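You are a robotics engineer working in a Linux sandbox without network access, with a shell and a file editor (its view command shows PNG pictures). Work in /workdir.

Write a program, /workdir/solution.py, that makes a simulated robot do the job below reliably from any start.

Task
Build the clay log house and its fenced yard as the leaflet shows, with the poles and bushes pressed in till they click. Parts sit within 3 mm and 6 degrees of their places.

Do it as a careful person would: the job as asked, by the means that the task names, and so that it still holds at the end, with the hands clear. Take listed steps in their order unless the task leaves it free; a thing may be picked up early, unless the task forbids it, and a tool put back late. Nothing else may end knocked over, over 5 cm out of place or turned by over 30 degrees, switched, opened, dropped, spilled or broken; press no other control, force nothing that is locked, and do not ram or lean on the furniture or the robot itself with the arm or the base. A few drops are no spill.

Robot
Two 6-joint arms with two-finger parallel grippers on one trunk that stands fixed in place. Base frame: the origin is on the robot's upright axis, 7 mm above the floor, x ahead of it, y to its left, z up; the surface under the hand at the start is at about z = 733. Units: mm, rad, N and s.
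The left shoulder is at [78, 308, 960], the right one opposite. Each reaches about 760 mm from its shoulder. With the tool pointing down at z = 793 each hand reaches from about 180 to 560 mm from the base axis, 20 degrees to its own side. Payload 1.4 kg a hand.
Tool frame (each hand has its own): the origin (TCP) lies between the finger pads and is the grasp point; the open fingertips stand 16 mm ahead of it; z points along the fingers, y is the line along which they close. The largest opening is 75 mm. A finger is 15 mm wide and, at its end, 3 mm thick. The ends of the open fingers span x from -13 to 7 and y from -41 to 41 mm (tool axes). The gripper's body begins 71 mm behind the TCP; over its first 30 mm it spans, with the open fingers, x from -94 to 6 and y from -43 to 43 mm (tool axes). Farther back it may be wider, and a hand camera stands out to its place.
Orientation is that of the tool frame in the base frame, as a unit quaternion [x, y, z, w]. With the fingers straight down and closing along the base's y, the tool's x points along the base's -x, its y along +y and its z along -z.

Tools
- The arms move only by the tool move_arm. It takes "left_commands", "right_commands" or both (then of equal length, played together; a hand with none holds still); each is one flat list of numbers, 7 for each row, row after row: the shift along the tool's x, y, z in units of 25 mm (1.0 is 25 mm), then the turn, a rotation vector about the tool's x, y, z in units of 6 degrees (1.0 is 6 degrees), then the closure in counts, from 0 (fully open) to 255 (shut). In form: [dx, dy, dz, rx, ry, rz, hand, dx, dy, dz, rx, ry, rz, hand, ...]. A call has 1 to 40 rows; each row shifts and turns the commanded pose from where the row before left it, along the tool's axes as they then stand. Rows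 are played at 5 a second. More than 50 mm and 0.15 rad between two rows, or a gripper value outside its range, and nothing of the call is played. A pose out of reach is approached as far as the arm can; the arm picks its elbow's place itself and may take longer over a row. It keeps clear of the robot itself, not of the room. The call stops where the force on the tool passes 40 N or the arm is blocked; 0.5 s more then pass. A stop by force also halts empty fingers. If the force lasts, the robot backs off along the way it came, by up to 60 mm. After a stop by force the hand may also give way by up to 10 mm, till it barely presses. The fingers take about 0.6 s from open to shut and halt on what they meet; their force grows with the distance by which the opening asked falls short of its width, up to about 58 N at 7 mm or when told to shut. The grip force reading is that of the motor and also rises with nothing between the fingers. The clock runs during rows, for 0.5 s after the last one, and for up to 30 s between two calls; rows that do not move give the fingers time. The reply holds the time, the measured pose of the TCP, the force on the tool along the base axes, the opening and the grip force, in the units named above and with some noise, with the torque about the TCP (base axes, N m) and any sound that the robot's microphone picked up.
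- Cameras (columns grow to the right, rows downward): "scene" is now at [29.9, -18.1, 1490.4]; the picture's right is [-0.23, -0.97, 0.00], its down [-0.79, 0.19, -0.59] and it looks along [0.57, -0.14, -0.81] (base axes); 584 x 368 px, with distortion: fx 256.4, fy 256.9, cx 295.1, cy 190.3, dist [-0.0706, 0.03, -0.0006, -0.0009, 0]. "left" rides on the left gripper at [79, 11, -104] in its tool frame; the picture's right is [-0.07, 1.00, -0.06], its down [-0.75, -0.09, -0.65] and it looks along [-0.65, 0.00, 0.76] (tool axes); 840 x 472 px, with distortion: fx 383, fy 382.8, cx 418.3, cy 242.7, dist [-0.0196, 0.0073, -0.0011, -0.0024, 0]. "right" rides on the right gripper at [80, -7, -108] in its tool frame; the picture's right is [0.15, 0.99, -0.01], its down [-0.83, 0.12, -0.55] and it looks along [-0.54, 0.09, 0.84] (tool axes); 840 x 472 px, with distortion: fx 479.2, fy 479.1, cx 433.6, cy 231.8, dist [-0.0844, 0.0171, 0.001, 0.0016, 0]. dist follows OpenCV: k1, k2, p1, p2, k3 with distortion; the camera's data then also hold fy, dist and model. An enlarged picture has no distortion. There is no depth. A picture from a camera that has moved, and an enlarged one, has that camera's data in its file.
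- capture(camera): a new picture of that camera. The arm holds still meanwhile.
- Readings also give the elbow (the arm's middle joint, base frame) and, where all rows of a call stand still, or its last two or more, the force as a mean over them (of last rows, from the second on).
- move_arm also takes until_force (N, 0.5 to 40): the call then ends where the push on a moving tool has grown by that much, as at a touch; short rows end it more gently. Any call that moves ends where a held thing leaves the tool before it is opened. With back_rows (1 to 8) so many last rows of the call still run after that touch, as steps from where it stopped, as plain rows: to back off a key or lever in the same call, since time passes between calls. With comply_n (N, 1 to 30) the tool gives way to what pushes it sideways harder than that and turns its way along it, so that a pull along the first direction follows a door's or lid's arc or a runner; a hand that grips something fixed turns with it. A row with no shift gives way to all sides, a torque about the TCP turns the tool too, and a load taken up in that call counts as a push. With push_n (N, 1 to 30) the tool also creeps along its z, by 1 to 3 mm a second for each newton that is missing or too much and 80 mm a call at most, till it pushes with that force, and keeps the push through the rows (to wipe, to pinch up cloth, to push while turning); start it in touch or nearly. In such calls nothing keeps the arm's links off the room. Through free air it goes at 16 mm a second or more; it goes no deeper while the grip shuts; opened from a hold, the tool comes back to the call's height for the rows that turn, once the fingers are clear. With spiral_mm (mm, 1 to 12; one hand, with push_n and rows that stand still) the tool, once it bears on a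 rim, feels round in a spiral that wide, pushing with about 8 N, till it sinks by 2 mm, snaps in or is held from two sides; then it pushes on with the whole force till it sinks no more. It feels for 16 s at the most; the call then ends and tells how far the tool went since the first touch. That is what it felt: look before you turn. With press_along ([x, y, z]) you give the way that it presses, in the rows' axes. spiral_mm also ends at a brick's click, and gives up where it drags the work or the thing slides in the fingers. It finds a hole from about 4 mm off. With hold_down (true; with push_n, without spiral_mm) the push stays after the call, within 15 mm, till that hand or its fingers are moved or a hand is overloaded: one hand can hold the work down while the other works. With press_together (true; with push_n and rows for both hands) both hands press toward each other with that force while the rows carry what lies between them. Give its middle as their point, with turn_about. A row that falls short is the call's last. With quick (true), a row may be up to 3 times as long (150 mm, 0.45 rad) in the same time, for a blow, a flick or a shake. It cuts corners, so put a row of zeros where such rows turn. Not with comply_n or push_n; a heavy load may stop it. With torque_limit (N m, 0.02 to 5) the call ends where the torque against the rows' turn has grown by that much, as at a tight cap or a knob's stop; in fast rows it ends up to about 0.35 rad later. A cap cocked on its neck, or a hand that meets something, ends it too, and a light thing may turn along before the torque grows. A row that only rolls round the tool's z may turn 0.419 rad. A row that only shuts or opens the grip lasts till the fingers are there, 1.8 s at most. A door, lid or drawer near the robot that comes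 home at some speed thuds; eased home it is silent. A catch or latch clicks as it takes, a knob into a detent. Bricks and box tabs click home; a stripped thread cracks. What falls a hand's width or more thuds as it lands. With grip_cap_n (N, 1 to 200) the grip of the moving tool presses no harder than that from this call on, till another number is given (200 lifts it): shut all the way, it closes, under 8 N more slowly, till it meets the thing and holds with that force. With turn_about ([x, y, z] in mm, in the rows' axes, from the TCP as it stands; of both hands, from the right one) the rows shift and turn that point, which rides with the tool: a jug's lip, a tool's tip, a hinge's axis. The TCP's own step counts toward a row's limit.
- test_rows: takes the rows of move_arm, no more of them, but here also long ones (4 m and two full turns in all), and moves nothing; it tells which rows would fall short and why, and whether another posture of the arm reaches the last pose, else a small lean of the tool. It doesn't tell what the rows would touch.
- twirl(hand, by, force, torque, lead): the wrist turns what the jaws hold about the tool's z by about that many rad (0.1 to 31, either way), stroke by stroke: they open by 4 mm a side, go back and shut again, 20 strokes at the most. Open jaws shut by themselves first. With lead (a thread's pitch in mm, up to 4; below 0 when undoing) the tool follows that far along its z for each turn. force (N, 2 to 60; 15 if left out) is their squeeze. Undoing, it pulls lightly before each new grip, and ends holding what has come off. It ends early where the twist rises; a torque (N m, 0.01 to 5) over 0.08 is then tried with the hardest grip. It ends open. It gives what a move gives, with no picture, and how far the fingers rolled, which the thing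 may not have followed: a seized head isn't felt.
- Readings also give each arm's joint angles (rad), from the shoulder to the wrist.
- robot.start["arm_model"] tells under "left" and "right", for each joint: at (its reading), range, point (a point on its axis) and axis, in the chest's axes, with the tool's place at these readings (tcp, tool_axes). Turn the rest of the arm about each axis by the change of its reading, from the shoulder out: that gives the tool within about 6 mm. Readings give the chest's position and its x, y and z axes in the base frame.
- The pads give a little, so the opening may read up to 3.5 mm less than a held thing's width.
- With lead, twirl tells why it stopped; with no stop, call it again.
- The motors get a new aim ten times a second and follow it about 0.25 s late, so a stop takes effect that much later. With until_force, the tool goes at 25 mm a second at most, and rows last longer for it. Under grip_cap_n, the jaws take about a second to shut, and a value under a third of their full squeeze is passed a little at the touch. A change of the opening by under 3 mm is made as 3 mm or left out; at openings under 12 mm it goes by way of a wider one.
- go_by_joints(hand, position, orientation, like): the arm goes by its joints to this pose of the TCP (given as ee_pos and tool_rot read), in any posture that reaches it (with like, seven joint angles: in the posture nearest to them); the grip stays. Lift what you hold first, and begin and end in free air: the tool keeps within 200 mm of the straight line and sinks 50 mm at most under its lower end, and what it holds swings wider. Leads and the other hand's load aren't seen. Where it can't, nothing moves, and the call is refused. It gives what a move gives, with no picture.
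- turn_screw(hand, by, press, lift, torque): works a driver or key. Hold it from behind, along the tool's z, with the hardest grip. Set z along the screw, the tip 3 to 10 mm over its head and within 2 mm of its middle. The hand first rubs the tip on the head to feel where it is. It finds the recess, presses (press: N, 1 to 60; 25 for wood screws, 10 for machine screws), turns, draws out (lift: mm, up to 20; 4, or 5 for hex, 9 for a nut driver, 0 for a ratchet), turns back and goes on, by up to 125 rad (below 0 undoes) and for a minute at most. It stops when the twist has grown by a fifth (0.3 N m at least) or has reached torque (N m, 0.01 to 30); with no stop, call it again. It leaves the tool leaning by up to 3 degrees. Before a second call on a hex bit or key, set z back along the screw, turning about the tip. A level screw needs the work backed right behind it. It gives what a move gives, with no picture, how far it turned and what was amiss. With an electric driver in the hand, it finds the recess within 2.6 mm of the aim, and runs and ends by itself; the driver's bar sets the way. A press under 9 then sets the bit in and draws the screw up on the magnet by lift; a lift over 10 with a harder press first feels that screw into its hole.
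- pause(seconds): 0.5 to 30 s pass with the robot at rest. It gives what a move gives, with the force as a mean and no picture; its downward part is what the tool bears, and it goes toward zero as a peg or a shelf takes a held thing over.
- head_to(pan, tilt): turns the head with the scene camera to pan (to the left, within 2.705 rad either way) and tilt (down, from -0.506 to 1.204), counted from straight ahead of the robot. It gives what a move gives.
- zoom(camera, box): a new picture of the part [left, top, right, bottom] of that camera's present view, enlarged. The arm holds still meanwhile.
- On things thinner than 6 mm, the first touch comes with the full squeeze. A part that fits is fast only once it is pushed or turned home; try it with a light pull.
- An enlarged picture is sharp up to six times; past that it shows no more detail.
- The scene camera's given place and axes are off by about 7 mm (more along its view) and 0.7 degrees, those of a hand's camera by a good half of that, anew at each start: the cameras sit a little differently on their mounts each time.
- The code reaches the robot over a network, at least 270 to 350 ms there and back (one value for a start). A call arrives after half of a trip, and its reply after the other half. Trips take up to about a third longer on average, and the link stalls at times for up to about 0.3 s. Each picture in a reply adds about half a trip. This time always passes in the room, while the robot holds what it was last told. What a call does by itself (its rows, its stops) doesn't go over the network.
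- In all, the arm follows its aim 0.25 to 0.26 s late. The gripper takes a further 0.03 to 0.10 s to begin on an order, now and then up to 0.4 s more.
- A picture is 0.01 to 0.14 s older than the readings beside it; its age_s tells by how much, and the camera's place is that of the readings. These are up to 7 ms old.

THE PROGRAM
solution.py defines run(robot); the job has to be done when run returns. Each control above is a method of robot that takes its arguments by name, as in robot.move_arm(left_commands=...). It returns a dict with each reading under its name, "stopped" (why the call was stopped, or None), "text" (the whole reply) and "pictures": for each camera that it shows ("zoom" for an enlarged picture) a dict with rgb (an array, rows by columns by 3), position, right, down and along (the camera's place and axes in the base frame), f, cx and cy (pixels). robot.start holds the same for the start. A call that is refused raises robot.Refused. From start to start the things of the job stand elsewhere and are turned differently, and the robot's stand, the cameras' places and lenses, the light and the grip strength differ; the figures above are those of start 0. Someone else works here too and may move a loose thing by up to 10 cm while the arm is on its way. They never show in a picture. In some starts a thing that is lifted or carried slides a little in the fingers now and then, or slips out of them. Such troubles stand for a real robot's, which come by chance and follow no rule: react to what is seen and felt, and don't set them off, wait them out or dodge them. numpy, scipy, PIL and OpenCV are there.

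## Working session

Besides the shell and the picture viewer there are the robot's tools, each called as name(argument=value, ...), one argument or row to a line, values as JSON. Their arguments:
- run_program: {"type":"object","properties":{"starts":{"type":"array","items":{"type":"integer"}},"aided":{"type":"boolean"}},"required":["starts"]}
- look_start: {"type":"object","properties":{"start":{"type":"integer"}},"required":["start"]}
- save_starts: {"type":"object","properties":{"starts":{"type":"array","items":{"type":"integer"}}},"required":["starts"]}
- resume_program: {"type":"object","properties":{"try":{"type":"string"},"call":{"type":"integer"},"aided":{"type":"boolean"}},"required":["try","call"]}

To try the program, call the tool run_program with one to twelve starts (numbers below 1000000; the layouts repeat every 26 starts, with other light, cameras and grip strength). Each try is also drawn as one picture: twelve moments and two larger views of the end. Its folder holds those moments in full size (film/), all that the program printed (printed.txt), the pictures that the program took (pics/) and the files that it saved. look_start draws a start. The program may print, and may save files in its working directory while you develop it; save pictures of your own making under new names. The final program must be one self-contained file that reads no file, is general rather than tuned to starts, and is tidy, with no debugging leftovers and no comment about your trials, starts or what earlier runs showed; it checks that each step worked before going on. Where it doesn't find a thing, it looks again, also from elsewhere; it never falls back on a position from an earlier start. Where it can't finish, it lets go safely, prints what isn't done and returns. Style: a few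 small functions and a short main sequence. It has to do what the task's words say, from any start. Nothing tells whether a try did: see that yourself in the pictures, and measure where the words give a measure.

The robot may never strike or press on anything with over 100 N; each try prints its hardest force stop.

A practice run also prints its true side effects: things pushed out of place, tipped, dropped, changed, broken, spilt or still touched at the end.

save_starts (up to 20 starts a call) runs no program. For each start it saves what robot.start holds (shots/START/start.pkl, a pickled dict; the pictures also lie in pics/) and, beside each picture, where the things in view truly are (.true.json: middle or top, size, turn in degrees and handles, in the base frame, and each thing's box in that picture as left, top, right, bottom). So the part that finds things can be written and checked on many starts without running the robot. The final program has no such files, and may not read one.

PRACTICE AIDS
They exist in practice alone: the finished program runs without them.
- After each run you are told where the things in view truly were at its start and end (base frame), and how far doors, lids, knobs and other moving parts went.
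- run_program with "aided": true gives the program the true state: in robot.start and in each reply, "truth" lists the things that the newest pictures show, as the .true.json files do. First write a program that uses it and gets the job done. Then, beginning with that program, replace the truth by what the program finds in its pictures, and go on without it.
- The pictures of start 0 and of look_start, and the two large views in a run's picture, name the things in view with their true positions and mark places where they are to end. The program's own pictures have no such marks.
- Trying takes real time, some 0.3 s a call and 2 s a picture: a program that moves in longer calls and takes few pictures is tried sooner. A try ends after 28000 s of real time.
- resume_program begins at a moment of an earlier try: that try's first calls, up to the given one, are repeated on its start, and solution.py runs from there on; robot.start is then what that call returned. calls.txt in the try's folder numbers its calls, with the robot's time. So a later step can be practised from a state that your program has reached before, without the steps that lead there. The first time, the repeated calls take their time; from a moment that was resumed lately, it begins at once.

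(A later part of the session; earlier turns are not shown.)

```bash
cd /workdir && cat src/f_survey.py
```

```text
# ---------------------------------------------------------------- what lies on the table

def colour_doubt(view, thing, foot):
    """How far the colours within a thing's outline are from what they should be."""
    def area(pieces):
        return view.mask([apply(thing.pose, np.maximum(piece, (-np.inf, -np.inf, foot))) for piece in pieces])

    covered, doubts = view.cover.copy(), []
    for stuff, pieces in reversed(SHAPES[thing.kind].items()):
        colours = view.colours[cv2.erode(area(pieces), np.ones((3, 3))) > covered]
        covered |= area(pieces)
        if len(colours) < 100 * view.scale(thing.pose[:3, 3]) ** 2:
            continue
        tone, (greenest, reddest) = np.median(colours, 0), np.percentile(colours[:, 0], (3, 97))
        beside = TONES[stuff][0] if view.grass is None else (tone - view.grass)[::2]
        doubts.append(norm(beside - np.clip(beside, *TONES[stuff])))
        if stuff == 'roses' or thing.kind == 'window wall':
            doubts.append(max(0, 0.6 - (reddest - greenest)))
        elif stuff == 'clay':
            doubts.append(max(0, (norm(colours - tone, axis=1) > 0.25).mean() - 0.08, tone[0] - greenest - 0.45))
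        if thing.kind == 'doorway wall':
            gap = view.colours[area(logs(-11, 11, 0, 1, 2)) > cv2.dilate(covered, np.ones((3, 3)))]
            doubts.append(0.5 * max(0, (norm(gap - tone, axis=1) < 0.2).sum() / (len(gap) + 10) - 0.4))
    return sum(doubts or [1])


def verge_doubt(views, pose):
    """How far a roof half lacks the moss on its ridge and on the verge at its x, where that should show best."""
    def redness(view, pieces):
        values = view.colours[view.mask([apply(pose, piece) for piece in pieces]) > view.cover][:, 0]
        return values.mean() if len(values) else np.nan

    (ridge, *verges), contrasts = roof_moss(), [-1]
    for view in views:
        eye = unit(apply(inv(pose), view.pose[:3, 3]))
        shown = [verge for verge in verges if eye @ (0, 0.6 * np.sign(verge[0, 1]), 0.8) > 0.25]
        bare, mossy = ([verge * (-1, 1, 1) for verge in shown], shown) if shown else (roof_slopes(), [ridge])
        contrasts.append(redness(view, bare) - redness(view, mossy))
    return max(0, 0.1 - np.nanmax(contrasts))


def face_on(views, pose):
    return max(views, key=lambda view: abs(unit(apply(inv(pose), view.pose[:3, 3]))[1]))


def knob_up(view, pose):
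    """A door's pose, turned end for end if its yellow knob shows below its middle."""
    def shine(pose):
        face = 3 * np.sign(apply(inv(pose), view.pose[:3, 3])[1])
        _, green, blue = view.rgb[view.mask([apply(pose, block((-4, 4), [face], (11, 17)))]) > view.cover].T + 10.0
        return np.percentile(green - blue, 97) / np.median(green) if len(green) > 20 else 0

    turned = pose @ shift(z=18) @ turn('y', 180)
    return turned if shine(turned) > max(shine(pose) + 0.3, 0.9) else pose


def rated(views, kind, guess, spread, foot=WHOLE, trust=0):
    """How well a part suits the pictures near a guess, and the part as fitted; in wrong colours it keeps the share trust."""
    score, pose = fit(views, kind, guess, spread, foot)
    thing = Thing(kind, pose)
    doubt = colour_doubt(face_on(views, pose), thing, foot) + (verge_doubt(views, pose) if kind == 'roof half' else 0)
    return score * (trust + (1 - trust) / (1 + (doubt / 0.15) ** 2)), thing


def paper_and_cloth(plan):
    """Marks what is as white as the leaflet, or blue, with the print between."""
    far = plan.rgb[:230, 400:1200, 2]
    white = np.median(plan.colours[:230, 400:1200][far >= np.percentile(far, 85)], 0)
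    pale = (plan.colours[..., 0] < white[0] + 0.06) & (plan.colours[..., 1] > white[1] - 0.1) & (plan.cover == 0)
    pale = cv2.morphologyEx(pale.astype(np.uint8), cv2.MORPH_OPEN, np.ones((7, 7)))
    return cv2.dilate(cv2.morphologyEx(pale, cv2.MORPH_CLOSE, np.ones((81, 81))), np.ones((9, 9)))


def table_top(plan):
    """Marks the table, as far as it has the colour that it has round the boards."""
    colours, away = blur(plan.colours, 3), cv2.distanceTransform(1 - plan.cover, cv2.DIST_L2, 3)
    alike = (norm(colours - np.median(colours[abs(away - 40) < 30], 0), axis=2) < 0.09) & (away < 280)
    alike = cv2.morphologyEx(alike.astype(np.uint8), cv2.MORPH_OPEN, np.ones((15, 15))) | (away < 30)
    labels = cv2.connectedComponents(alike)[1]
    corners = cv2.convexHull(np.argwhere(labels == np.median(labels[away == 0]))[:, ::-1].astype(np.int32))
    return cv2.fillConvexPoly(np.zeros_like(plan.cover), corners, 1)


def find_room_wall(plan, height):
    """The wall that rises at the table's left edge."""
    ahead, across = np.mgrid[-200:200:8, 370:800:2]
    best = (0.04, 800, 0)
    for slope in np.arange(-0.4, 0.4, 0.008):
        points = np.dstack([500 + ahead, np.minimum(across + slope * ahead, 795), np.full(ahead.shape, height)])
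        strips = sample(plan.colours, plan.project(points))
        steps = np.percentile(norm(strips[:, 3:] - strips[:, :-3], axis=2), 20, axis=0)
        best = max(best, (steps.max(), across[0, steps.argmax() + 1], slope))
    return Thing('room wall', shift(500, best[1], height) @ turn('z', heading((1, best[2]))))


def find_rack(plan, kind, height):
    turns = range(0, 180 if kind == 'wall rack' else 360, 2)
    rough = search(plan, kind, [shift(480, 0, height) @ turn('z', yaw) for yaw in turns], 700, 3)[0][1]
    poses = [rough @ turn('z', flip + yaw / 2) for flip in (0, 180) for yaw in range(-4, 5)]
    return Thing(kind, search(plan, kind, poses, 8)[0][1])


def rack_near(view, rack):
    """A rack's pose, not far from where it is thought to be, or None."""
    score, pose = search(view, rack.kind, [rack.pose @ turn('z', yaw / 2) for yaw in range(-50, 51)], 50)[0]
    DBG(' rack', score, difference(pose, rack.pose))
    return pose if score > 0.3 else None


def find_seated(plan, racks, wanted, least):
    """Those of the wanted parts that stand in the racks, with at least this score."""
    options, found = [], []
    for rack in racks:
        for kinds, seat in SEATS[rack.kind]:
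            play, spread = (16, (4, 1, 0.5, 4, 0.5, 1)) if kinds == WALLS else (2, (1, 1, 0.5, 1, 1, 1))
            poses, foot = [rack.pose @ seat @ turn('x', spread[3] * lean) for lean in range(-4, 5)], RACK_TOP + 1 - seat[2, 3]
            options += [rated([plan], kind, search(plan, kind, poses, play, 1.5, foot)[0][1], spread, foot)
                        for kind in set(kinds) & set(wanted)]
    for score, part in best_first(options):
        free = all(norm(part.pose[:3, 3] - other.pose[:3, 3]) > 35 for other in found)
        if score > least and free and [other.kind for other in found].count(part.kind) < wanted.count(part.kind):
            found.append(part)
            DBG(' seated', part.kind, score)
    return found


def distinct(options, count):
    """The poses of the best few options that are unlike one another."""
    kept = []
    for _, pose in best_first(options):
        if len(kept) < count and all(norm(difference(pose, other)) > 22 for other in kept):
            kept.append(pose)
    return kept


def either_way(kind, poses):
    """The poses; for a roof half, whose outline hardly tells, also turned round."""
    return [pose @ turn('z', yaw) for pose in poses for yaw in ((0, 180) if kind == 'roof half' else (0,))]


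def find_loose(plan, kind, rests, height):
    """The likeliest place where a part of this kind lies about in one of these poses, with its score."""
    found = []
    for x, y in product(range(250, 740, 160), range(-560, 700, 160)):
        found += search(plan, kind, [shift(x, y, height + 6) @ rest for rest in rests], 85, 2)[:2]
    return best_first(rated([plan], kind, pose, (5, 5, 6, 4, 4, 5)) for pose in either_way(kind, distinct(found, 10)))[0]


class Scene:
    """What is known of the table: the lawn with what is built on it, the racks and the parts that still wait."""

    def __init__(self, head, hands, lawn):
        self.head, self.hands, self.lawn = head, hands, lawn
        self.height = lawn.pose[2, 3] - LAWN_THICKNESS
        self.built, self.racks, self.parts, self.table = [], [], [], 0
        self.latest, self.phantoms = None, []  # the part last dealt with; finds that a closer look has disproved
        self.margin = 15  # by how many mm things should lie within reach
        self.fixtures = [Thing('table', shift(z=self.height)), Thing('trunk', np.eye(4)), Thing('neck', np.eye(4))]

    @property
    def house(self):
        dowels = [('dowel', shift(*foot)) for foot in DOWELS]
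        return [self.lawn] + [Thing(kind, self.lawn.pose @ place) for kind, place in dowels + self.built]

    @property
    def things(self):
        return self.fixtures + self.house + self.racks + self.parts

    @property
    def missing(self):
        known = [kind for kind, _ in self.built] + [part.kind for part in self.parts]
        known += [hand.load.kind for hand in self.hands if hand.load]
        return list((Counter(KIT) - Counter(known)).elements())

    def support(self, points):
        """The height of the table or the board under each point."""
        rises = [thickness * (abs(apply(inv(board.pose), points))[..., :2] < HALVES[board.kind]).all(-1)
                 for board, thickness in zip([self.lawn, *self.racks], (LAWN_THICKNESS, RACK_TOP, RACK_TOP))]
        return self.height + np.max(rises, 0)

    def riders(self, board):
        return [part for part in self.parts if (abs(apply(inv(board.pose), part.middle))[:2] < HALVES[board.kind]).all()]

    def move(self, board, pose):
        """Notes that a board has gone to another place, with what is on it."""
        change = shift(z=(board.pose - pose)[2, 3]) @ upright(pose) @ inv(board.pose)
        for thing in [*self.riders(board), board]:
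            thing.pose = change @ thing.pose

    def track(self, board):
        """Looks where a board is now."""
        for times in (4.5, 3):
            view = self.head.look(board.pose[:3, 3], times)
            view.hide(all_pieces(self.house + self.fixtures[1:2]))
            seen = board.seen_in(view) if board is self.lawn else rack_near(view, board)
            if seen is not None:
                return self.move(board, seen)
        raise Lost(f'the {board.kind} is not in sight')

    def survey(self, kept=()):
        """Finds the boards anew, and the parts except these."""
        self.track(self.lawn)
        self.racks, self.parts = [], list(kept)
        self.read(self.head.plan(self.height))
        SURVEYED(self)

    def read(self, plan):
        self.fixtures[3:] = self.fixtures[3:] or [find_room_wall(plan, self.height)]
        for kind in SEATS:
            plan.hide(all_pieces(self.house + self.racks))
            self.racks.append(find_rack(plan, kind, self.height))
        plan.hide(all_pieces(self.house + self.racks))
        self.plan, self.paper = plan, paper_and_cloth(plan)
        self.table = self.table | table_top(plan)
        plan.grass = np.median(plan.colours[plan.mask(self.lawn.pieces) > plan.mask(all_pieces(self.house[1:]))], 0)
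        self.gather(plan, ['roof half'], self.paper, False)
        self.parts += find_seated(plan, self.racks, self.missing, 0.25)
        self.gather(plan, STANDING, self.paper, False)
        self.gather(plan, FALLEN, self.paper, True)
        self.parts += find_seated(plan, self.racks, self.missing, 0.08)

    def balanced(self, view):
        """The picture with the lawn's colour, which is carried over from the plan by what both show."""
        points = np.array(list(product(range(200, 750, 6), range(-700, 700, 6), [self.height])))
        own, model = [sample(some.colours, some.project(points)) for some in (view, self.plan)]
        view.grass = self.plan.grass + np.median((own - model)[sample(view.rgb, view.project(points)).any(1)], 0)
        return view

    def gather(self, plan, kinds, ignored, fallen):
        """Looks for the missing parts of these kinds anywhere in a plan, standing or fallen over."""
        for kind in kinds:
            rests = attitudes(kind, FALLEN[kind], 6) if fallen else [turn('z', yaw) for yaw in STANDING[kind]]
            while True:
                plan.hide(all_pieces(self.house[fallen:] + self.parts + self.phantoms + self.fixtures[1:2]))
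                plan.cover |= ignored
                if kind not in self.missing:
                    break
                score, part = find_loose(plan, kind, rests, self.height)
                DBG(' loose', kind, fallen, score, part.middle)
                if score < (0.5 if kind in WALLS and not fallen else 0.17):
                    break
                if kind == 'bush':
                    part.pose = shift(*(part.pose @ BALL_MIDDLE)[:3, 3] - (0, 0, 12)) @ BALL_LYING
                points = np.vstack(part.pieces)
                part.pose[:3, 3] = plan.ground(part.pose[:3, 3], part.pose[2, 3] + (self.support(points) - points[:, 2]).max())
                self.parts.append(part)
```

```bash
cd /workdir && cat src/g_plans.py
```

```text
# ---------------------------------------------------------------- keeping clear

FACETS = unit(np.array([(x, y, z) for x, y, z in product((-3, 0, 3), (-3, 0, 3), (-4, 0, 4))
                        if 0 < np.count_nonzero((x, y, z)) < 3], float))


@lru_cache(None)
def extents(kind):
    return (np.vstack(pieces_of(kind, np.eye(4))) @ FACETS.T).max(0)


@lru_cache(None)
def hand_balls(opening):
    """Middles and radii of balls that fill the fingers, the gripper's body and the camera."""
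    balls = [(-44, 0, -140, 45), (*CAMERA, 30), (35, 0, -125, 25), *product((-62, -26), (-32, 32), [-100], [36])]
    for z, side in product((14.5, 11, 7, 2, -4, -11, -19, -28, -38, -50), (-1, 1)):
        radius, back = np.interp(z, (-60, 16), (12.5, 1.5)), np.interp(z, (-60, -32, 16), (-94, -50, -6))
        balls += [(x, side * (opening / 2 + radius), z, radius) for x in np.linspace(back + radius, 7 - radius, 5)]
    return np.array(balls)


def arm_balls(arm, angles, opening):
    balls, links = hand_balls(round(opening)), arm.links(angles)
    limbs = np.linspace(links[:-1], links[1:], 5)[1:].reshape(-1, 3)
    return np.vstack([np.c_[apply(arm.forward(angles), balls[:, :3]), balls[:, 3]], np.insert(limbs, 3, 45, 1)])


def hand_pieces(tool, width):
    """The fingers and the gripper's body, for hiding in pictures."""
    finger = np.vstack([block((back, 7), (0, thick), (z,)) for back, thick, z in ((-7, 3, 16), (-50, 17, -32))])
    root = np.vstack([finger[4:], block((-94, 7), (0, 28), (-60, -75))])
    jaws = [(piece + (0, width / 2 + 0.5, 0)) * (1, side, 1) for piece in (finger, root) for side in (-1, 1)]
    return [apply(tool, piece) for piece in (*jaws, block((-94, 6), (-45, 45), (-71, -110)))]


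def screens(thing, others, eye):
    """What of the other things may stand between a thing and an eye."""
    corners, eye, found = np.vstack(pieces_of(thing.kind, np.eye(4))), apply(inv(thing.pose), eye), []
    for piece, axis in product(all_pieces(others), np.vstack([np.eye(3), -np.eye(3)])):
        piece, level = apply(inv(thing.pose), piece), (corners @ axis).max()
        if eye @ axis > level and (piece @ axis).max() > level:
            found.append(apply(thing.pose, piece + np.outer((level - piece @ axis).clip(0), axis)))
    return found


def gap_between(balls, others):
    return (norm(balls[:, None, :3] - others[:, :3], axis=2) - balls[:, 3:] - others[:, 3]).min(1)


class Obstacles:
    """Things, each wrapped in a few planes; they may be taken to give by some mm."""

    def __init__(self, things, left_out=None, give=0):
        self.planes = np.array([np.c_[FACETS, give - extents(thing.kind)] @ inv(thing.pose)
                                for thing in things if thing is not left_out])

    def gaps(self, points):
        return (self.planes @ np.insert(points, 3, 1, 1).T).max(1).min(0)

    def clearance(self, balls):
        """The least gap to any ball; the large ones have to keep farther off."""
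        return (self.gaps(balls[:, :3]) - 1.25 * balls[:, 3]).min()

    def bear(self, part):
        """Whether a part touches something without being sunk in it."""
        return bool(self.gaps(np.vstack(part.pieces)).min() < 7 and (self.gaps(part.points + (0, 0, 4)) < -1).mean() < 0.3)


# ---------------------------------------------------------------- choosing grips

GRIPS = {  # thickness, height of the fingertips, and their places along the part
    'lower side wall': (11, 18, (0, -15, 15)), 'window wall': (11, 10, (0, -15, 15)), 'gable': (11, 38, (0, -14, 14)),
    'plain end wall': (11, 19, (0, -20, 20)), 'doorway wall': (11, 19, (-21, 21)), 'door': (6, 9, (0,)),
    'short fence': (6.4, 9, (0,)), 'long fence': (6.4, 6, (-11, 11)), 'pole': (12, 36, (0,)), 'dowel': (4, 22, (0,)),
    'beam': (10, 1.5, (0, -10, 10)), 'roof half': (12, 49.5, (0, -10, 10)), 'bush': (22, 12, (0,))}
ALONG, UPWARD = turn('z', 90), turn('x', 90)
PINCHES = {  # more places for the fingers, to lift a part that has fallen over and to pass it on; they close along y
    'lower side wall': [(spot @ UPWARD, 36) for spot in pair(17, 0, 18)],
    'window wall': [(spot @ UPWARD, 27) for spot in pair(17, 0, 13.5)],
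    **dict.fromkeys(('plain end wall', 'doorway wall'), [(spot @ UPWARD, 36) for spot in pair(24, 0, 18)]),
    'gable': [(shift(z=31) @ UPWARD, 62), *((spot, 11) for spot in pair(28, 0, 18))],
    'door': [(shift(z=-3) @ ALONG, 20), (shift(z=19) @ ALONG, 20), (shift(z=9) @ UPWARD, 34)],
    'short fence': [(shift(z=12) @ ALONG, 47), *((spot @ UPWARD, 39) for spot in pair(19, 0, 11.5))],
    'long fence': [(spot @ UPWARD, width) for x, z, width in ((36, 11.5, 39), (12, 15.5, 24)) for spot in pair(x, 0, z)],
    'pole': [(shift(z=z), 12) for z in (9, 26)],
    'beam': [(spot, 10) for spot in pair(28, 0, 5)],
    'roof half': [(spot, width) for side in (-1, 1) for middle in [shift(0, side * 36, 21) @ turn('x', -side * 37)]
                  for spot, width in ((middle @ ALONG, 50), (middle @ UPWARD, 5))],
    'bush': [(BALL_MIDDLE @ turn('z', yaw), 22) for yaw in range(0, 180, 30)]}
ROUND, CLICKING, SLIDING = ('pole', 'bush', 'dowel'), ('pole', 'bush'), ('beam', 'roof half')
PITCHES = (-30, -20, -10, 0, 10, 20, 30, 38, 46, 53)


class Grip:
    """The tool's pose in a part's frame, the width that it holds, and how much less sure it is than the best."""

    def __init__(self, pose, width, cost, spare=16):
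        self.pose, self.width, self.opening, self.cost = pose, width, min(width + spare, 75), cost

    @cached_property
    def narrow(self):
        """The same with the fingers opened less, for tight places."""
        return Grip(self.pose, self.width, self.cost + 5, 6)


def fingers_at(spot, yaw, pitch, beyond=0):
    """The tool's pose when it comes from above at this yaw and pitch, with the fingertips so far beyond a spot."""
    return spot @ turn('z', yaw) @ turn('y', -pitch) @ DOWN @ shift(z=beyond - 16)


def backed(tool, distance):
    """The pose from which the fingers come to this one: from above if they slide in that way, or else from behind."""
    return shift(z=distance) @ tool if abs(tool[2, 1]) < 0.2 and tool[2, 2] < -0.5 else tool @ shift(z=-distance)


Hold = namedtuple('Hold', 'cost arm grip part pose')  # an arm with a grip on a part that is in this pose


@lru_cache(None)
def grips_for(kind):
    width, height, offsets = GRIPS[kind]
    if kind == 'bush':
        return [Grip(fingers_at(inv(BALL_LYING) @ shift(z=height), yaw, pitch, 4.5), width, 0)
                for yaw in range(0, 360, 15) for pitch in PITCHES]
    grips = [Grip(fingers_at(turn('z', yaw) @ shift(offset, 0, height + abs(pitch) / 12), 0, pitch), width, rank)
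             for yaw in range(0, 360, 30 if kind in ROUND else 180) for pitch in PITCHES
             for rank, offset in enumerate(offsets)]
    if kind == 'roof half':
        grips += [Grip(fingers_at(shift(0, y, 42 - 0.75 * abs(y)), yaw, pitch), 50, 8 + abs(y) / 10)
                  for y, yaw, pitch in product((-30, 0, 30), (-90, 90), PITCHES)]
    return grips


@lru_cache(None)
def any_grips(kind):
    """The grips and the pinches, wide and narrow."""
    pinches = [Grip(fingers_at(spot, yaw, pitch, 4.5 - 2.5 * abs(np.sin(np.radians(2 * pitch)))), width, 1)
               for (spot, width), yaw, pitch in product(PINCHES[kind], (0, 180), range(-180, 180, 15))]
    body = np.insert(marks(kind), 3, 2.5, 1)
    grips = grips_for(kind) + [grip for grip in pinches if gap_between(body, finger_balls(grip)).min() > 0]
    return grips + [grip.narrow for grip in grips]


@lru_cache(None)
def finger_balls(grip):
    """The room that a hand takes up on its way to a grip."""
    balls = hand_balls(round(grip.opening))
    return np.vstack([np.c_[apply(grip.pose @ shift(z=-back), balls[:, :3]), balls[:, 3]] for back in (0, 40)])


def turns_of(kind, pose):
    """The poses that come to the same as this one."""
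    return [pose @ turn('z', yaw) for yaw in range(0, 360, 30 if kind in ROUND else 360 if kind == 'roof half' else 180)]


def awkwardness(arm, kind, pose, grip, obstacles, leaning=22):
    """How hard it is to come down to a grip on a part in this pose; infinite where it cannot be done."""
    tool = pose @ grip.pose
    poses, (pitch, lean) = [tool, backed(tool, 50)], np.degrees(np.arcsin(-tool[2, :2].clip(-1, 1)))
    slack = arm.slack(poses[0]) if abs(lean) < leaning and tool[2, 2] < -0.5 else -1
    if kind in CLICKING and pose[2, 2] > 0.99:  # the command for a firm push lies nearer to the trunk
        slack = min(slack, apply(tool, CAMERA)[0] - 255)
    if slack < 0 or arm.slack(poses[1]) < 0:
        return np.inf
    balls = np.vstack([arm_balls(arm, arm.inverse(pose), grip.opening) for pose in poses])
    clearance = obstacles.clearance(balls + (0, 0, 4, 0))
    if clearance < 1:
        return np.inf
    return max(0, 25 - slack) / 5 + max(0, 5 - clearance) + ((pitch - 8) / 25) ** 2 + abs(lean) / 5


def cheapest_first(options):
    return sorted((option for option in options if option[0] < np.inf), key=lambda option: option[0])


def all_holds(arms, part, grips=grips_for):
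    return [Hold(grip.cost, arm, grip, part, part.pose) for arm in arms for grip in grips(part.kind)]


def carried(holds, poses, obstacles, leaning=22):
    """Those of the holds that also work with the part in one of these poses, the easiest first."""
    found = []
    for hold in holds:
        costs = [awkwardness(hold.arm, hold.part.kind, pose, hold.grip, obstacles, leaning) for pose in poses]
        found.append(hold._replace(cost=hold.cost + min(costs), pose=poses[np.argmin(costs)]))
    return cheapest_first(found)


def takings(arms, things, part, grips=grips_for, give=0):
    """The holds by which a part can be lifted from where it is."""
    obstacles = Obstacles(things, part, give)
    if obstacles.gaps(np.vstack([part.points + (0, 0, height) for height in (16, 30, 45)])).min() < -3:
        return []
    return carried(all_holds(arms, part, grips), [part.pose], obstacles, 22 if part.kind in ROUND else 50)


def moves(arms, things, parts, targets):
    """The ways to take one of the parts to one of the targets, the easiest first."""
    return cheapest_first(chain(*(carried(takings(arms, things, part), targets, Obstacles(things, part))
                                  for part in parts)))


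MEETINGS = np.array([shift(x, y, 970) @ turn('z', yaw) @ turn('x', roll)
                     for roll, x, y, yaw in product((0, -35, 35), (430, 340), (0, -130, 130), range(0, 360, 15))])


@lru_cache(None)
def meeting_slacks(arm, grip):
    return np.array([min(arm.slack(tool), arm.slack(backed(tool, 50)), 40) if tool[2, 2] < 0.3 and tool[0, 2] > -0.5 else 0
                     for tool in MEETINGS @ grip.pose])


def meeting(holds, obstacles):
    """A pose of the part in which two hands can have these holds on it at once, or None."""
    def apart(balls):
        return gap_between(*(some * (1, 1, 1, 1.2) for some in balls)).min() > 3

    if apart(finger_balls(hold.grip) for hold in holds):
        slacks = np.minimum(*(meeting_slacks(hold.arm, hold.grip) for hold in holds))
        for _, pose in best_first(zip(slacks[slacks > 15], MEETINGS[slacks > 15]))[:9:4]:
            balls = [np.vstack([arm_balls(arm, arm.inverse(backed(pose @ grip.pose, back)), opening)
                                for back, opening in ((0, grip.opening), (25, grip.opening), (50, 75))])
                     for _, arm, grip, *_ in holds]
            if apart(balls) and obstacles.clearance(np.vstack(balls)) > 10:
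                return pose
    return None


def passings(holds, onward, obstacles):
    """Ways to pass a part from one of the holds to an onward one, the easiest first; that one has the meeting's pose."""
    for hold, other in sorted(product(holds, onward), key=lambda two: two[0].cost + two[1].cost):
        giving = hold._replace(grip=hold.grip.narrow)
        if hold.arm is not other.arm and (pose := meeting((giving, other), obstacles)) is not None:
            yield hold, other._replace(pose=pose)


def way_across(arms, holds, seats, obstacles):
    """The first passing from hand to hand on a way from one of the holds to a seat, or None. A bush is too small."""
    if not holds or holds[0].part.kind == 'bush':
        return None
    onward = carried(all_holds(arms, holds[0].part), seats, obstacles)
    for passing in passings(holds, onward, obstacles):
        return passing
    between = [hold for hold in all_holds(arms, holds[0].part, any_grips) if hold.cost < 5 and onward]
    return next((two for two in passings(holds[:12], between, obstacles) if any(passings(two[1:], onward, obstacles))), None)


# ---------------------------------------------------------------- choosing places

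def footprint(things, ways=((0, 0),), margin=0):
    """The ground that things cover at these shifts and between them."""
    corners = np.vstack(all_pieces(things))[:, :2].astype(np.float32)
    offsets = np.array(ways)[:, None] + margin * FACETS[:, :2]
    return cv2.convexHull((cv2.convexHull(corners) + offsets.reshape(-1, 2)).reshape(-1, 2).astype(np.float32))


def overlap(ground, other):
    return cv2.intersectConvexConvex(ground, other)[0] > 150


def resting_places(scene, part, lanes, attitude=None):
    """Poses, each with a cost, in which a part lies free on the table or the yard rack, outside these lanes."""
    def corners(ground):
        return scene.plan.project(np.insert(ground[:, 0], 2, scene.height, 1)).round().astype(np.int32)

    free, found = (scene.table > scene.paper).astype(np.uint8), []
    others = [other for other in [scene.lawn, scene.racks[0], *scene.parts] if other is not part]
    for ground in [*lanes, *(footprint([other]) for other in others)]:
        cv2.fillConvexPoly(free, corners(ground), 0)
    cv2.polylines(free, [corners(footprint(scene.racks[1:]))], True, 0, 3)
    room = cv2.distanceTransform(free, cv2.DIST_L2, 3)
    spots = np.array(list(product(range(240, 600, 15), range(-600, 601, 15), [scene.height])))
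    if attitude is None:
        attitude = BALL_LYING if part.kind == 'bush' else np.eye(4)
    for yaw in range(0, 360, 30):
        rest = turn('z', yaw) @ attitude
        rooms = sample(room, scene.plan.project(spots[:, None] + apply(rest, marks(part.kind)) * (1, 1, 0))).min(1)
        costs = (45 - rooms).clip(0) / 8 + norm(spots - part.pose[:3, 3], axis=1) / 150
        found += [(cost, shift(*spot[:2], scene.support(spot)) @ rest) for cost, spot in zip(costs[rooms > 12], spots[rooms > 12])]
    return cheapest_first(found)


def way_to_rest(holds, places, obstacles, onward=None):
    """The easiest way to lay a part down at one of the places, or None; from there one of the onward holds has to work."""
    best = []
    for cost, pose in places:
        if best and cost + holds[0].cost > best[0].cost - 3:
            break
        near = [[hold for hold in group if 170 < norm((pose[:3, 3] - hold.arm.shoulder)[:2]) < 520][:40]
                for group in (holds, onward or [])]
        there = carried(near[0], [pose], obstacles)[:1] if near[1] or not onward else []
        further = carried(near[1], [pose], obstacles) if there and onward else []
        if there and (further or not onward):
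            cost += further[0].cost - onward[0].cost if onward else 0
            best = cheapest_first([*best, there[0]._replace(cost=there[0].cost + cost)])
    return best[0] if best else None


def overreach(arm, kind, pose, ways):
    """By how many mm a part is too far off for an arm, roughly, at each of these shifts."""
    sight = pose[:2, 3] + ways - arm.shoulder[:2]
    lengthwise = 0.7 if kind in ROUND else (unit(sight) @ pose[:2, 0]) ** 2
    return norm(sight, axis=1) - 480 - 75 * lengthwise


def nearer(arms, thing):
    return min(arms, key=lambda arm: norm(thing.pose[:3, 3] - arm.shoulder))


def handy(scene, arm, kind, poses, others, limit):
    """Whether an arm holds a part with ease in one of these poses."""
    obstacles = Obstacles(scene.fixtures + others)
    return any(grip.cost + awkwardness(arm, kind, pose, grip, obstacles) < limit * 15 / scene.margin
               for grip in grips_for(kind) for pose in poses)


def lawn_ways(scene, arms):
    """Shifts of the lawn, the best first, each with its cost: the arms should reach the places of their parts."""
    ways = np.vstack([(0, 0), list(product(range(310, 450, 10), range(-140, 180, 10))) - scene.lawn.pose[:2, 3]])
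    excess, house, fine = [np.full(len(ways), -scene.margin)], scene.house, True
    for kind, place in list(chain(*STEPS))[len(scene.built):]:
        pose = scene.lawn.pose @ place
        source = next((part for part in scene.parts if part.kind == kind == 'bush'), scene.racks[kind not in WALLS])
        excess += [overreach(nearer(arms, source), kind, pose, ways), 255 - pose[0, 3] - ways[:, 0]]
        fine = fine and handy(scene, nearer(arms, source), kind, turns_of(kind, pose), house, 1.5)
        house.append(Thing(kind, pose))
    return rated_ways(ways, np.max(excess, 0) + scene.margin, fine)


def rack_ways(scene, arms, rack):
    """Shifts of a rack, the best first, each with its cost: its parts should come within reach."""
    ways, arm, parts = np.array(list(product(range(-200, 41, 10), range(-120, 121, 10)))), nearer(arms, rack), scene.riders(rack)
    points = apply(rack.pose @ shift(z=-RACK_TOP), marks('wall rack')) + np.insert(ways, 2, 0, 1)[:, None]
    fouled = (sample(scene.paper | 1 - scene.table, scene.plan.project(points), 1) + (points[..., 0] < 215)).sum(1)
    ways = ways[fouled <= fouled[~ways.any(1)]]
    excess = [overreach(arm, part.kind, part.pose, ways) + scene.margin - 30 for part in parts]
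    fine = all(handy(scene, arm, part.kind, [part.pose], [rack], 4) for part in parts)
    return rated_ways(ways, 2 * np.max([np.zeros(len(ways)), *excess], 0), fine)


def rated_ways(ways, excess, fine):
    """A board that is fine where it lies may stay at no cost; very short ways are left out."""
    lengths = norm(ways, axis=1)
    costs = np.where(lengths > 0, excess + lengths / 20 + 8, excess * (not fine))
    return sorted((cost, tuple(way)) for cost, way in zip(costs, ways) if not 0 < norm(way) < 20)


def arrangement(scene, arms):
    """The shifts that bring the lawn and the racks within reach, in an order in which they do not meet."""
    def swept(board, *ways):
        return cv2.convexHull(np.vstack([grounds[board] + np.float32(way) for way in ways]))

    lawn, best, least = scene.lawn, [], np.inf
    grounds = {board: footprint([board]) for board in (lawn, *scene.racks)}
    options = {rack: rack_ways(scene, arms, rack) for rack in scene.racks}
    for total, way in lawn_ways(scene, arms):
        if total >= least:
            break
        moves = [(lawn, way)]
        for rack in scene.racks:
            for (cost, own), first in product(options[rack], (False, True)):
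                beyond = own + 15 * unit(np.array(own))
                if not (any(way) and overlap(swept(lawn, 15 * unit(np.array(way)), way), swept(rack, own if first else (0, 0)))
                        or any(own) and overlap(swept(rack, beyond - own, beyond), swept(lawn, (0, 0) if first else way))):
                    moves.insert(0 if first else len(moves), (rack, own))
                    total += cost
                    break
        if len(moves) == 3 and total < least:
            best, least = moves, total
    return [(board, np.array(way)) for board, way in best if any(way)]
```

```bash
cd /workdir && cat src/h_hands.py src/i_fitting.py
```

```text
# ---------------------------------------------------------------- moving about, looking and taking

LOW_VIEWS = [*product((260, 320, 400), (25, 35, 50))]  # the camera's distance and dip
HIGH_VIEWS = [*product((220, 280), (45, 60, 75)), (340, 35), (420, 35)]


class Hand(Arm):
    """An arm at work in the scene."""

    def __init__(self, robot, name):
        super().__init__(robot, name)
        self.scene = self.other = self.load = self.grip = None
        self.error = np.eye(4)  # takes the arm's poses to where its camera finds them, beside the lawn

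    @property
    def tool(self):
        return self.error @ self.pose

    @property
    def held(self):
        return Thing(self.load.kind, self.tool @ self.load.pose)

    @property
    def hold(self):
        slid = norm(untwist(self.load.pose @ self.grip.pose)) > 7
        return Hold(0, self, Grip(inv(self.load.pose) if slid else self.grip.pose, self.grip.width, 0), self.held, None)

    def holding(self, pose):
        """The arm's pose that brings the load to this one."""
        return inv(self.error) @ pose @ inv(self.load.pose)

    def bulk(self):
        """The larger balls that fill the arm."""
        balls = arm_balls(self, self.angles, self.width)
        return balls[balls[:, 3] > 7]

    def room(self, angles, obstacles, others):
        """How far the arm and its load would stay from things and from the other arm."""
        balls = arm_balls(self, angles, self.width)
        apart = gap_between(balls[balls[:, 3] > 7], others).min()
        if self.load:
            balls = np.vstack([balls, np.insert(apply(self.forward(angles), self.load.points), 3, 0, 1)])
        return min(obstacles.clearance(balls), apart / 2.5 - 5)

    def route(self, goal):
        """The stops on the lowest clear way to a pose, or None."""
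        obstacles, others, routes = Obstacles(self.scene.things), self.other.bulk(), []
        for detour, level in product(([], [self.parked]), self.scene.height + np.array([0, 120, 170, 230, 300, 380])):
            up, over = [[shift(z=level - end[2, 3]) @ end] * int(end[2, 3] < level - 15) for end in (self.pose, goal)]
            stops = [self.inverse(pose) for pose in (self.pose, *up, *detour, *over, goal)]
            stops = np.clip(stops, JOINT_LOW + 0.06, JOINT_HIGH - 0.06)
            path = np.linspace(stops[:-1], stops[1:], 14, axis=1).reshape(-1, 6)
            rooms = np.array([self.room(angles, obstacles, others) for angles in path])
            ends = [rooms[k] - 3 + 60 * norm(path - path[k], axis=1) for k in (0, -1)]
            lack = max(0, (np.min(ends, 0).clip(max=25) - rooms).max())
            if lack == 0 or rooms.min() > min(0, rooms[0] - 3):
                routes.append((lack + bool(self.load) * max(self.forward(stop)[2, 3] for stop in stops) / 25, stops[1:]))
            if lack == 0:
                break
        return cheapest_first(routes)[0][1] if routes else None

    def travel(self, *goals):
        """Goes to the first of these poses to which there is a way."""
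        for goal in goals:
            stops = [] if norm(difference(goal, self.pose)) < 12 else self.route(goal)
            if stops is not None:
                for angles in stops:
                    self.jump(angles)
                return
        raise Stuck(f'the {self.name} arm finds no clear way')

    def park(self):
        self.travel(self.parked)

    def give_way(self):
        if not self.load:
            self.park()

    def viewpoints(self, thing, earlier, stands):
        """Poses from which the camera sees a thing well, and from another side than these earlier cameras."""
        points, middle, options = thing.points, thing.middle, []
        others = np.vstack([self.other.bulk() - (0, 0, depth, 0) for depth in (0, 50)])
        obstacles, blinds = Obstacles(self.scene.things), Obstacles(self.scene.things, thing)
        fingers = arm_balls(self.other, self.other.angles, self.other.width)
        for (distance, dip), bearing in product(stands, range(-180, 180, 15)):
            pose = self.gazing(middle, distance, bearing, dip)
            if self.slack(pose) > 0 and self.room(self.inverse(pose), obstacles, others) > 25:
                eye = apply(pose, self.mount[:3, 3])
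                sights = (points[:, None] + unit(eye - middle) * np.arange(12, distance, 14)[:, None]).reshape(-1, 3)
                gaps = gap_between(np.insert(sights, 3, 3, 1), fingers[fingers[:, 3] > 4])
                free = (np.minimum(blinds.gaps(sights), gaps).reshape(len(points), -1) > 0).all(1)
                alike = np.cos(np.radians([heading(middle - camera[:3, 3]) - bearing for camera in earlier]))
                options.append((5 * free.mean() - (3 + 0.7 * alike) @ alike ** 4 - distance / 200 - dip / 60
                                - 0.3 * norm(self.inverse(pose) - self.angles), pose))
        return [pose for _, pose in best_first(options)[:8]]

    def face(self, thing, earlier, stands):
        """Goes to a good viewpoint, or as near to one as it can."""
        with suppress(Stuck):
            self.travel(*self.viewpoints(thing, earlier, stands))

    def picture(self, points):
        """A picture that takes in these points."""
        whole = View(None, self.lens, self.pose @ self.mount)
        pixels = whole.project(points).clip(0, 2 * self.lens[:2, 2])
        middle = whole.pose[:3, 3] + 200 * whole.ray((pixels.min(0) + pixels.max(0)) / 2)
        return self.look(middle, (np.ptp(pixels, axis=0) / (3.5, 2) + 1).max() / whole.scale(middle))

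    def screened(self, view, thing, left_out=None):
        """The picture with the hands and whatever stands before a thing marked."""
        others = [other for other in self.scene.house[1:] + self.scene.parts if other not in (thing, left_out)]
        view.hide(screens(thing, others + self.scene.fixtures[1:2], view.pose[:3, 3])
                  + hand_pieces(view.pose @ inv(self.mount), self.width)
                  + hand_pieces(self.other.tool, self.other.width))
        return view

    def close_up(self, part, margin=25):
        return self.screened(self.picture(np.vstack(part.points[:, None] + margin * FACETS)), part)

    def lawn_view(self, thing):
        """A picture of a thing over the lawn, with the camera located by the lawn; None if that fails."""
        lawn = self.scene.lawn
        view = self.picture(np.vstack([*thing.pieces, *lawn.pieces]))
        seen = lawn.seen_in(view)
        DBG(' lawn', self.name, None if seen is None else difference(seen, lawn.pose))
        if seen is None:
            return None
        if norm(difference(seen, lawn.pose)) > 12:
            self.scene.move(lawn, seen)
            raise Lost('the lawn has moved')
        self.error = lawn.pose @ inv(seen)
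        view.pose = self.error @ view.pose
        return view

    def examine(self, part, grip):
        """Finds a part's exact pose from two sides, and stays before it."""
        least = 0.2 if part.kind in ('roof half', 'bush') or part is self.scene.latest else 0.36
        before, self.scene.latest = backed(part.pose @ grip.pose, 50), part
        self.other.give_way()
        self.face(part, [before @ self.mount], HIGH_VIEWS)
        views = [self.close_up(part)]
        self.travel(before)
        views.append(self.close_up(part))
        spread = np.sqrt(np.square([(6, 6, 2.5), (4, 4, 5)]) @ part.pose[:3, :3] ** 2).ravel()
        score, found = located(views, part, spread, self.scene.support(part.middle))
        if score < least:
            raise Lost(f'the {part.kind} is not where it was')
        part.pose = knob_up(face_on(views, found.pose), found.pose) if part.kind == 'door' else found.pose

    def seek(self, part):
        """Looks for a part that may have come to lie in any way, under or near its last place; tells if it is found."""
        drop, obstacles = part.middle[2] - self.scene.support(part.middle), Obstacles(self.scene.things, part)
        fallen, views = Thing(part.kind, shift(z=min(20 - drop, 0)) @ part.pose), []
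        straight = [shift(z=-depth) @ part.pose for depth in np.arange(0, drop + 1, 20)]
        self.other.give_way()
        for _ in range(3):
            self.face(fallen, [view.pose for view in views], HIGH_VIEWS[3:])
            views.append(self.scene.balanced(self.close_up(fallen, 80)))
            options = [(0, None)]
            for view in views:
                view.hide(all_pieces(thing for thing in self.scene.house[1:] + self.scene.parts if thing is not part))
            for pose in either_way(part.kind, straight + tumbled(views[-2:], fallen)) if views[1:] else []:
                guess = Thing(part.kind, pose)
                score, found = located([self.screened(view, guess, part) for view in views[-2:]], guess, (5, 5, 5, 8, 8, 8), 0)
                options += [(score, found)] * obstacles.bear(found)
            score, found = best_first(options)[0]
            if views[1:]: SOUGHT(self, views[-2:], part, fallen, score, found)
            if score > 0.28:
                part.pose = levelled(found)
                return True
        return False

    def lower(self, tool, opening):
        """Brings the fingers to a pose."""
        self.other.give_way()
        self.travel(backed(tool, 50))
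        self.opening = opening
        self.slide(backed(tool, 28), 8)
        self.settle(backed(tool, 28), (2, 2, 2 - 4 * min(tool[2, 2], 0), 2, 2, 2))
        self.slide(tool, 10)
        self.settle(tool, 1.5)

    def lift(self, goal):
        """Draws straight back to a pose, as far as the arm reaches."""
        with suppress(Stuck):
            self.slide(goal, 10)

    def grasp(self, thing, grip):
        self.lower(thing.pose @ grip.pose, grip.opening)
        self.set_jaws(0)
        DBG('gripped', difference(self.pose, thing.pose @ grip.pose), self.width)
        if not -3 < self.width - grip.width < 3:
            raise Lost(f'the fingers miss the {thing.kind}')

    def take(self, part, grip, giver=None):
        self.grasp(part, grip)
        slip = untwist(inv(self.pose) @ part.pose @ grip.pose) * (1, 0, 1, 0, 1, 0)
        self.load, self.grip, self.error = Thing(part.kind, twist(slip) @ inv(grip.pose)), grip, np.eye(4)
        self.scene.parts.remove(part)
        if giver:
            giver.let_go()
            giver.park()
        else:
            self.lift(shift(z=60) @ self.pose)

    def lay_down(self, pose):
        self.error = np.eye(4)
        self.travel(self.holding(shift(z=50) @ pose))
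        self.slide(self.holding(shift(z=10) @ pose), 10)
        self.settle(self.holding(shift(z=8) @ pose), (3, 3, 4, 2, 2, 3))
        self.slide(self.holding(pose), 4, (0, 0, -3))
        self.scene.parts.append(self.held)
        self.let_go()

    def let_go(self):
        self.load = None
        self.set_jaws(self.width + 14)
        self.lift(backed(self.pose, 50))
        self.set_jaws(75)


def levelled(part):
    """A part's pose; a round one that lies on its side is turned about its axis till its y is level."""
    return part.pose @ turn('z', heading(-part.pose[2]) if part.kind in ROUND and part.pose[2, 2] < 0.95 else 0)


def crossing(sights, pose, middle, spread):
    """Where the middle of a part is, near a pose, by its poses in several views."""
    weight, pull = np.diag(1 / np.square(spread)), np.zeros(3)
    for view, sight in sights:
        ray = unit(apply(sight, middle) - view.pose[:3, 3]) @ pose[:3, :3]
        across = np.eye(3) - np.outer(ray, ray)
        weight, pull = weight + across, pull + across @ (apply(inv(pose) @ sight, middle) - middle)
    return shift(*apply(pose, middle + np.linalg.solve(weight, pull)) - apply(sight, middle)) @ sight


def tumbled(views, part):
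    """Likely poses of a part that lies in any way, some way off."""
    kind, middle, options = part.kind, marks(part.kind).mean(0), []
    rolls = [0] if kind in (*ROUND, 'beam') else range(0, 360 if kind == 'roof half' else 181, 18)
    rests = attitudes(kind, FALLEN[kind], 5) + attitudes(kind, product(range(-90, 91, 18), rolls), 10)
    poses = [shift(*part.middle - apply(rest, middle)) @ rest for rest in rests]
    for found in zip(*(sweep(view, kind, poses, 90, 2.5) for view in views)):
        scores, sights = zip(*found)
        pose = crossing(zip(views, sights), sights[0], middle, (40, 40, 40))
        misses = [norm(view.project(apply(pose, middle)) - view.project(apply(sight, middle))) / view.scale(part.middle)
                  for view, sight in zip(views, sights)]
        options.append((np.mean(scores) / (1 + (max(misses) / 8) ** 2), pose))
    return distinct(options, 12)


def located(views, part, spread, floor):
    """A part's pose from close pictures, with its score; it is known to about this spread along its own axes."""
    if part.kind == 'bush':
        sights = [bush_in(view, part.pose, spread[0]) for view in views]
        score, pose = best_first((min(score, 0.3), pose) for score, pose in reversed(sights))[0]
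        LOCATED(views, part, spread, floor, Thing('bush', pose), score, sights)
        if score or len(views) == 1:
            return score, Thing('bush', pose)
        part = Thing('bush', shift(*(pose @ BALL_MIDDLE)[:3, 3]) @ DOWN @ inv(BALL_MIDDLE))  # no roses show: it lies peg up
    middle, spread = shift(*marks(part.kind).mean(0)), np.array(spread)
    foot = min(floor + 1 - part.pose[2, 3], middle[2, 3]) if part.pose[2, 2] > 0.9 else WHOLE
    axis = np.eye(6)[3 + spread[3:].argmax()] * spread
    turned = [part.pose @ middle @ twist(share * axis) @ inv(middle) for share in np.linspace(-2, 2, 7)]
    sights = [search(view, part.kind, turned, 16, 1, foot)[0][1] for view in views]
    guesses = [part.pose] + [crossing(chosen, part.pose, middle[:3, 3], spread[:3])
                             for chosen in [*zip(zip(views, sights)), zip(views, sights)]]
    options = [rated(views, part.kind, guess, spread / 2, foot, 0.3) for guess in guesses]
    odd = [norm(untwist(inv(part.pose) @ found.pose) / spread) for _, found in options]
    score, found = best_first((score / (1 + (off / 8) ** 2), found) for (score, found), off in zip(options, odd))[0]
    LOCATED(views, part, spread, floor, found, score, options)
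    return score, found


# ---------------------------------------------------------------- fitting parts

ENTRIES = {  # heights over the seat: where a part comes between others, where it has to be in line; its leading point
    'lower side wall': (60, 60, (0, 0, 0)), 'window wall': (24, 24, (0, 0, 0)), 'gable': (18, 6, (0, 0, 18)),
    'plain end wall': (33, 33, (0, 0, 27)), 'doorway wall': (33, 33, (0, 0, 27)), 'door': (8, 8, (10, 0, -8)),
    'short fence': (8, 8, (0, 0, -8)), 'long fence': (8, 8, (0, 0, -8)), 'pole': (7, 7, (0, 0, -7)),
    'bush': (7, 7, (0, 0, -7)), 'beam': (7, 6, (0, 0, 0)), 'roof half': (8, 5, (0, 0, 25))}


class Fitting:
    """One hand sets its load into a seat, while the other watches."""

    def __init__(self, hand, seat):
        self.hand, self.seat, self.kind = hand, seat, hand.load.kind
        self.stands = []  # from where the other hand has looked

    def views(self, thing, anew):
        """More and more pictures of a thing: the hand's own, then the other's from one side after another."""
        hand, watcher, views = self.hand, self.hand.other, []
        for number, looker in enumerate((hand, watcher, watcher, watcher)):
            if number > (0 if anew else 1):
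                watcher.face(thing(), [hand.pose @ hand.mount, *self.stands[-2:]], LOW_VIEWS)
                self.stands.append(watcher.pose @ watcher.mount)
            view = looker.lawn_view(thing())
            if view:
                views.append(looker.screened(view, thing()))
                if len(views) > 1:
                    yield views

    def sight(self, thing, spread, anew):
        """Where the part is, beside the lawn."""
        options = [(0, None)]
        for views in self.views(thing, anew):
            options.append(located(views, thing(), spread, self.hand.scene.lawn.pose[2, 3]))
            if options[-1][0] > 0.45:
                break
        score, found = best_first(options)[0]
        if score < 0.2:
            raise Lost(f'the {self.kind} is not made out')
        return found.pose

    def measure(self):
        """Looks how the load lies in the fingers."""
        hand = self.hand
        spread = (3, 3, 4, 4, 4, 0.1) if self.kind in ROUND else (4, 1.5, 4, 1.5, 4, 1.5)
        if self.kind == 'bush':
            bush = Thing('bush', hand.pose @ hand.load.pose)
            bush = located([hand.close_up(bush)], bush, spread, 0)[1]
            hand.load.pose = inv(hand.pose) @ bush.pose
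            hand.lawn_view(hand.held)
        else:
            pose = self.sight(lambda: hand.held, spread, True)
            hand.load.pose = inv(hand.tool) @ pose
        if not carried([hand.hold], [self.seat], Obstacles(hand.scene.things)):
            raise Trouble(f'the {self.kind} has slid too far in the fingers')

    @property
    def height(self):
        return (self.hand.held.pose - self.seat)[2, 3]

    def press(self):
        """Pushes the load home; tells whether it got there."""
        hand = self.hand
        if self.height > 12:
            hand.slide(hand.holding(shift(z=10) @ self.seat), 10)
            if self.height > 20:
                raise Trouble(f'something is in the way of the {self.kind}')
        for force in (10, 18, 26, 33) if self.kind in CLICKING else (5, 10, 15):
            hand.slide(hand.holding(self.seat), 10, (0, 0, -force))
            DBG(' pushed', force, untwist(inv(self.seat) @ hand.held.pose), hand.reply[hand.name + '_wrist_force'], SOUND(hand.reply))
            if 'snap' in hand.reply['text'] if self.kind in CLICKING else self.height < 1.8 - force / 8:
                return True
        return False

    def enter(self):
        """Feels whether the load has found its way in."""
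        hand, depth = self.hand, ENTRIES[self.kind][1] - 4.5
        if self.kind == 'door':
            hand.slide(hand.holding(shift(z=5) @ self.seat), 5, 3 * self.seat[:3, 0] - (0, 0, 4))
        if self.height > depth:
            hand.slide(shift(z=-2) @ hand.pose, 5, (0, 0, -7))
            DBG(' probed', untwist(inv(self.seat) @ hand.held.pose), hand.reply[hand.name + '_wrist_force'])
        return self.height < depth

    def insert(self):
        """Comes down onto the seat again and again, each time corrected by how far it missed, till the part is in."""
        hand, (clear, entry, tip) = self.hand, ENTRIES[self.kind]
        tip = shift(*tip)
        goal = shift(z=entry) @ self.seat @ tip
        if self.kind == 'door':
            goal = goal @ shift(x=-3) @ turn('y', 14)
        hand.travel(hand.holding(shift(z=clear - entry + 30) @ goal @ inv(tip)))
        self.measure()
        aim = shift(z=clear - entry + 5) @ goal
        hand.stroke(hand.holding(aim @ inv(tip)), 16)
        trim = difference(aim, hand.held.pose @ tip)
        DBG(' trim', trim)
        for attempt in range(14):
            spot = shift(*apply(turn('z', 137.5 * attempt), (0.45 * max(0, attempt - 2) ** 0.5, 0, 0))) @ goal
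            spot = goal if self.kind in SLIDING else spot
            hand.stroke(hand.holding(nudged(shift(z=-8) @ spot, trim) @ inv(tip)), clear - entry + 24)
            miss = difference(spot, hand.held.pose @ tip)
            DBG(' landed', untwist(inv(goal) @ hand.held.pose @ tip), hand.reply[hand.name + '_wrist_force'])
            in_line = self.kind not in SLIDING or abs(miss[:3] @ goal[:3, 0]) < 0.6 + attempt / 10
            if in_line and norm(miss[:2]) < 4 and self.enter() and self.press():
                return
            trim += miss * (0.7, 0.7, 0, 0, 0, 0.7)
            hand.slide(shift(z=clear + 12 - self.height) @ hand.pose, 8)
            if attempt % 2:
                self.measure()
        raise Trouble(f'the {self.kind} does not go in')

    def release(self):
        """Lets go, and looks whether the part has stayed in its place, unless it has clicked in."""
        scene = self.hand.scene
        part = scene.latest = Thing(self.kind, self.seat)
        scene.parts.append(part)
        self.hand.let_go()
        for anew in (False, True):
            if self.kind not in CLICKING:
                part.pose = self.sight(lambda: part, (2, 2, 2, 2, 2, 2), anew)
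            off = part.middle - Thing(self.kind, self.seat).middle
            if norm(off) < 2.3 and norm(difference(part.pose, self.seat)[3:]) < 5:
                return scene.parts.remove(part)
        raise Trouble(f'the {self.kind} has not stayed in its place')
```

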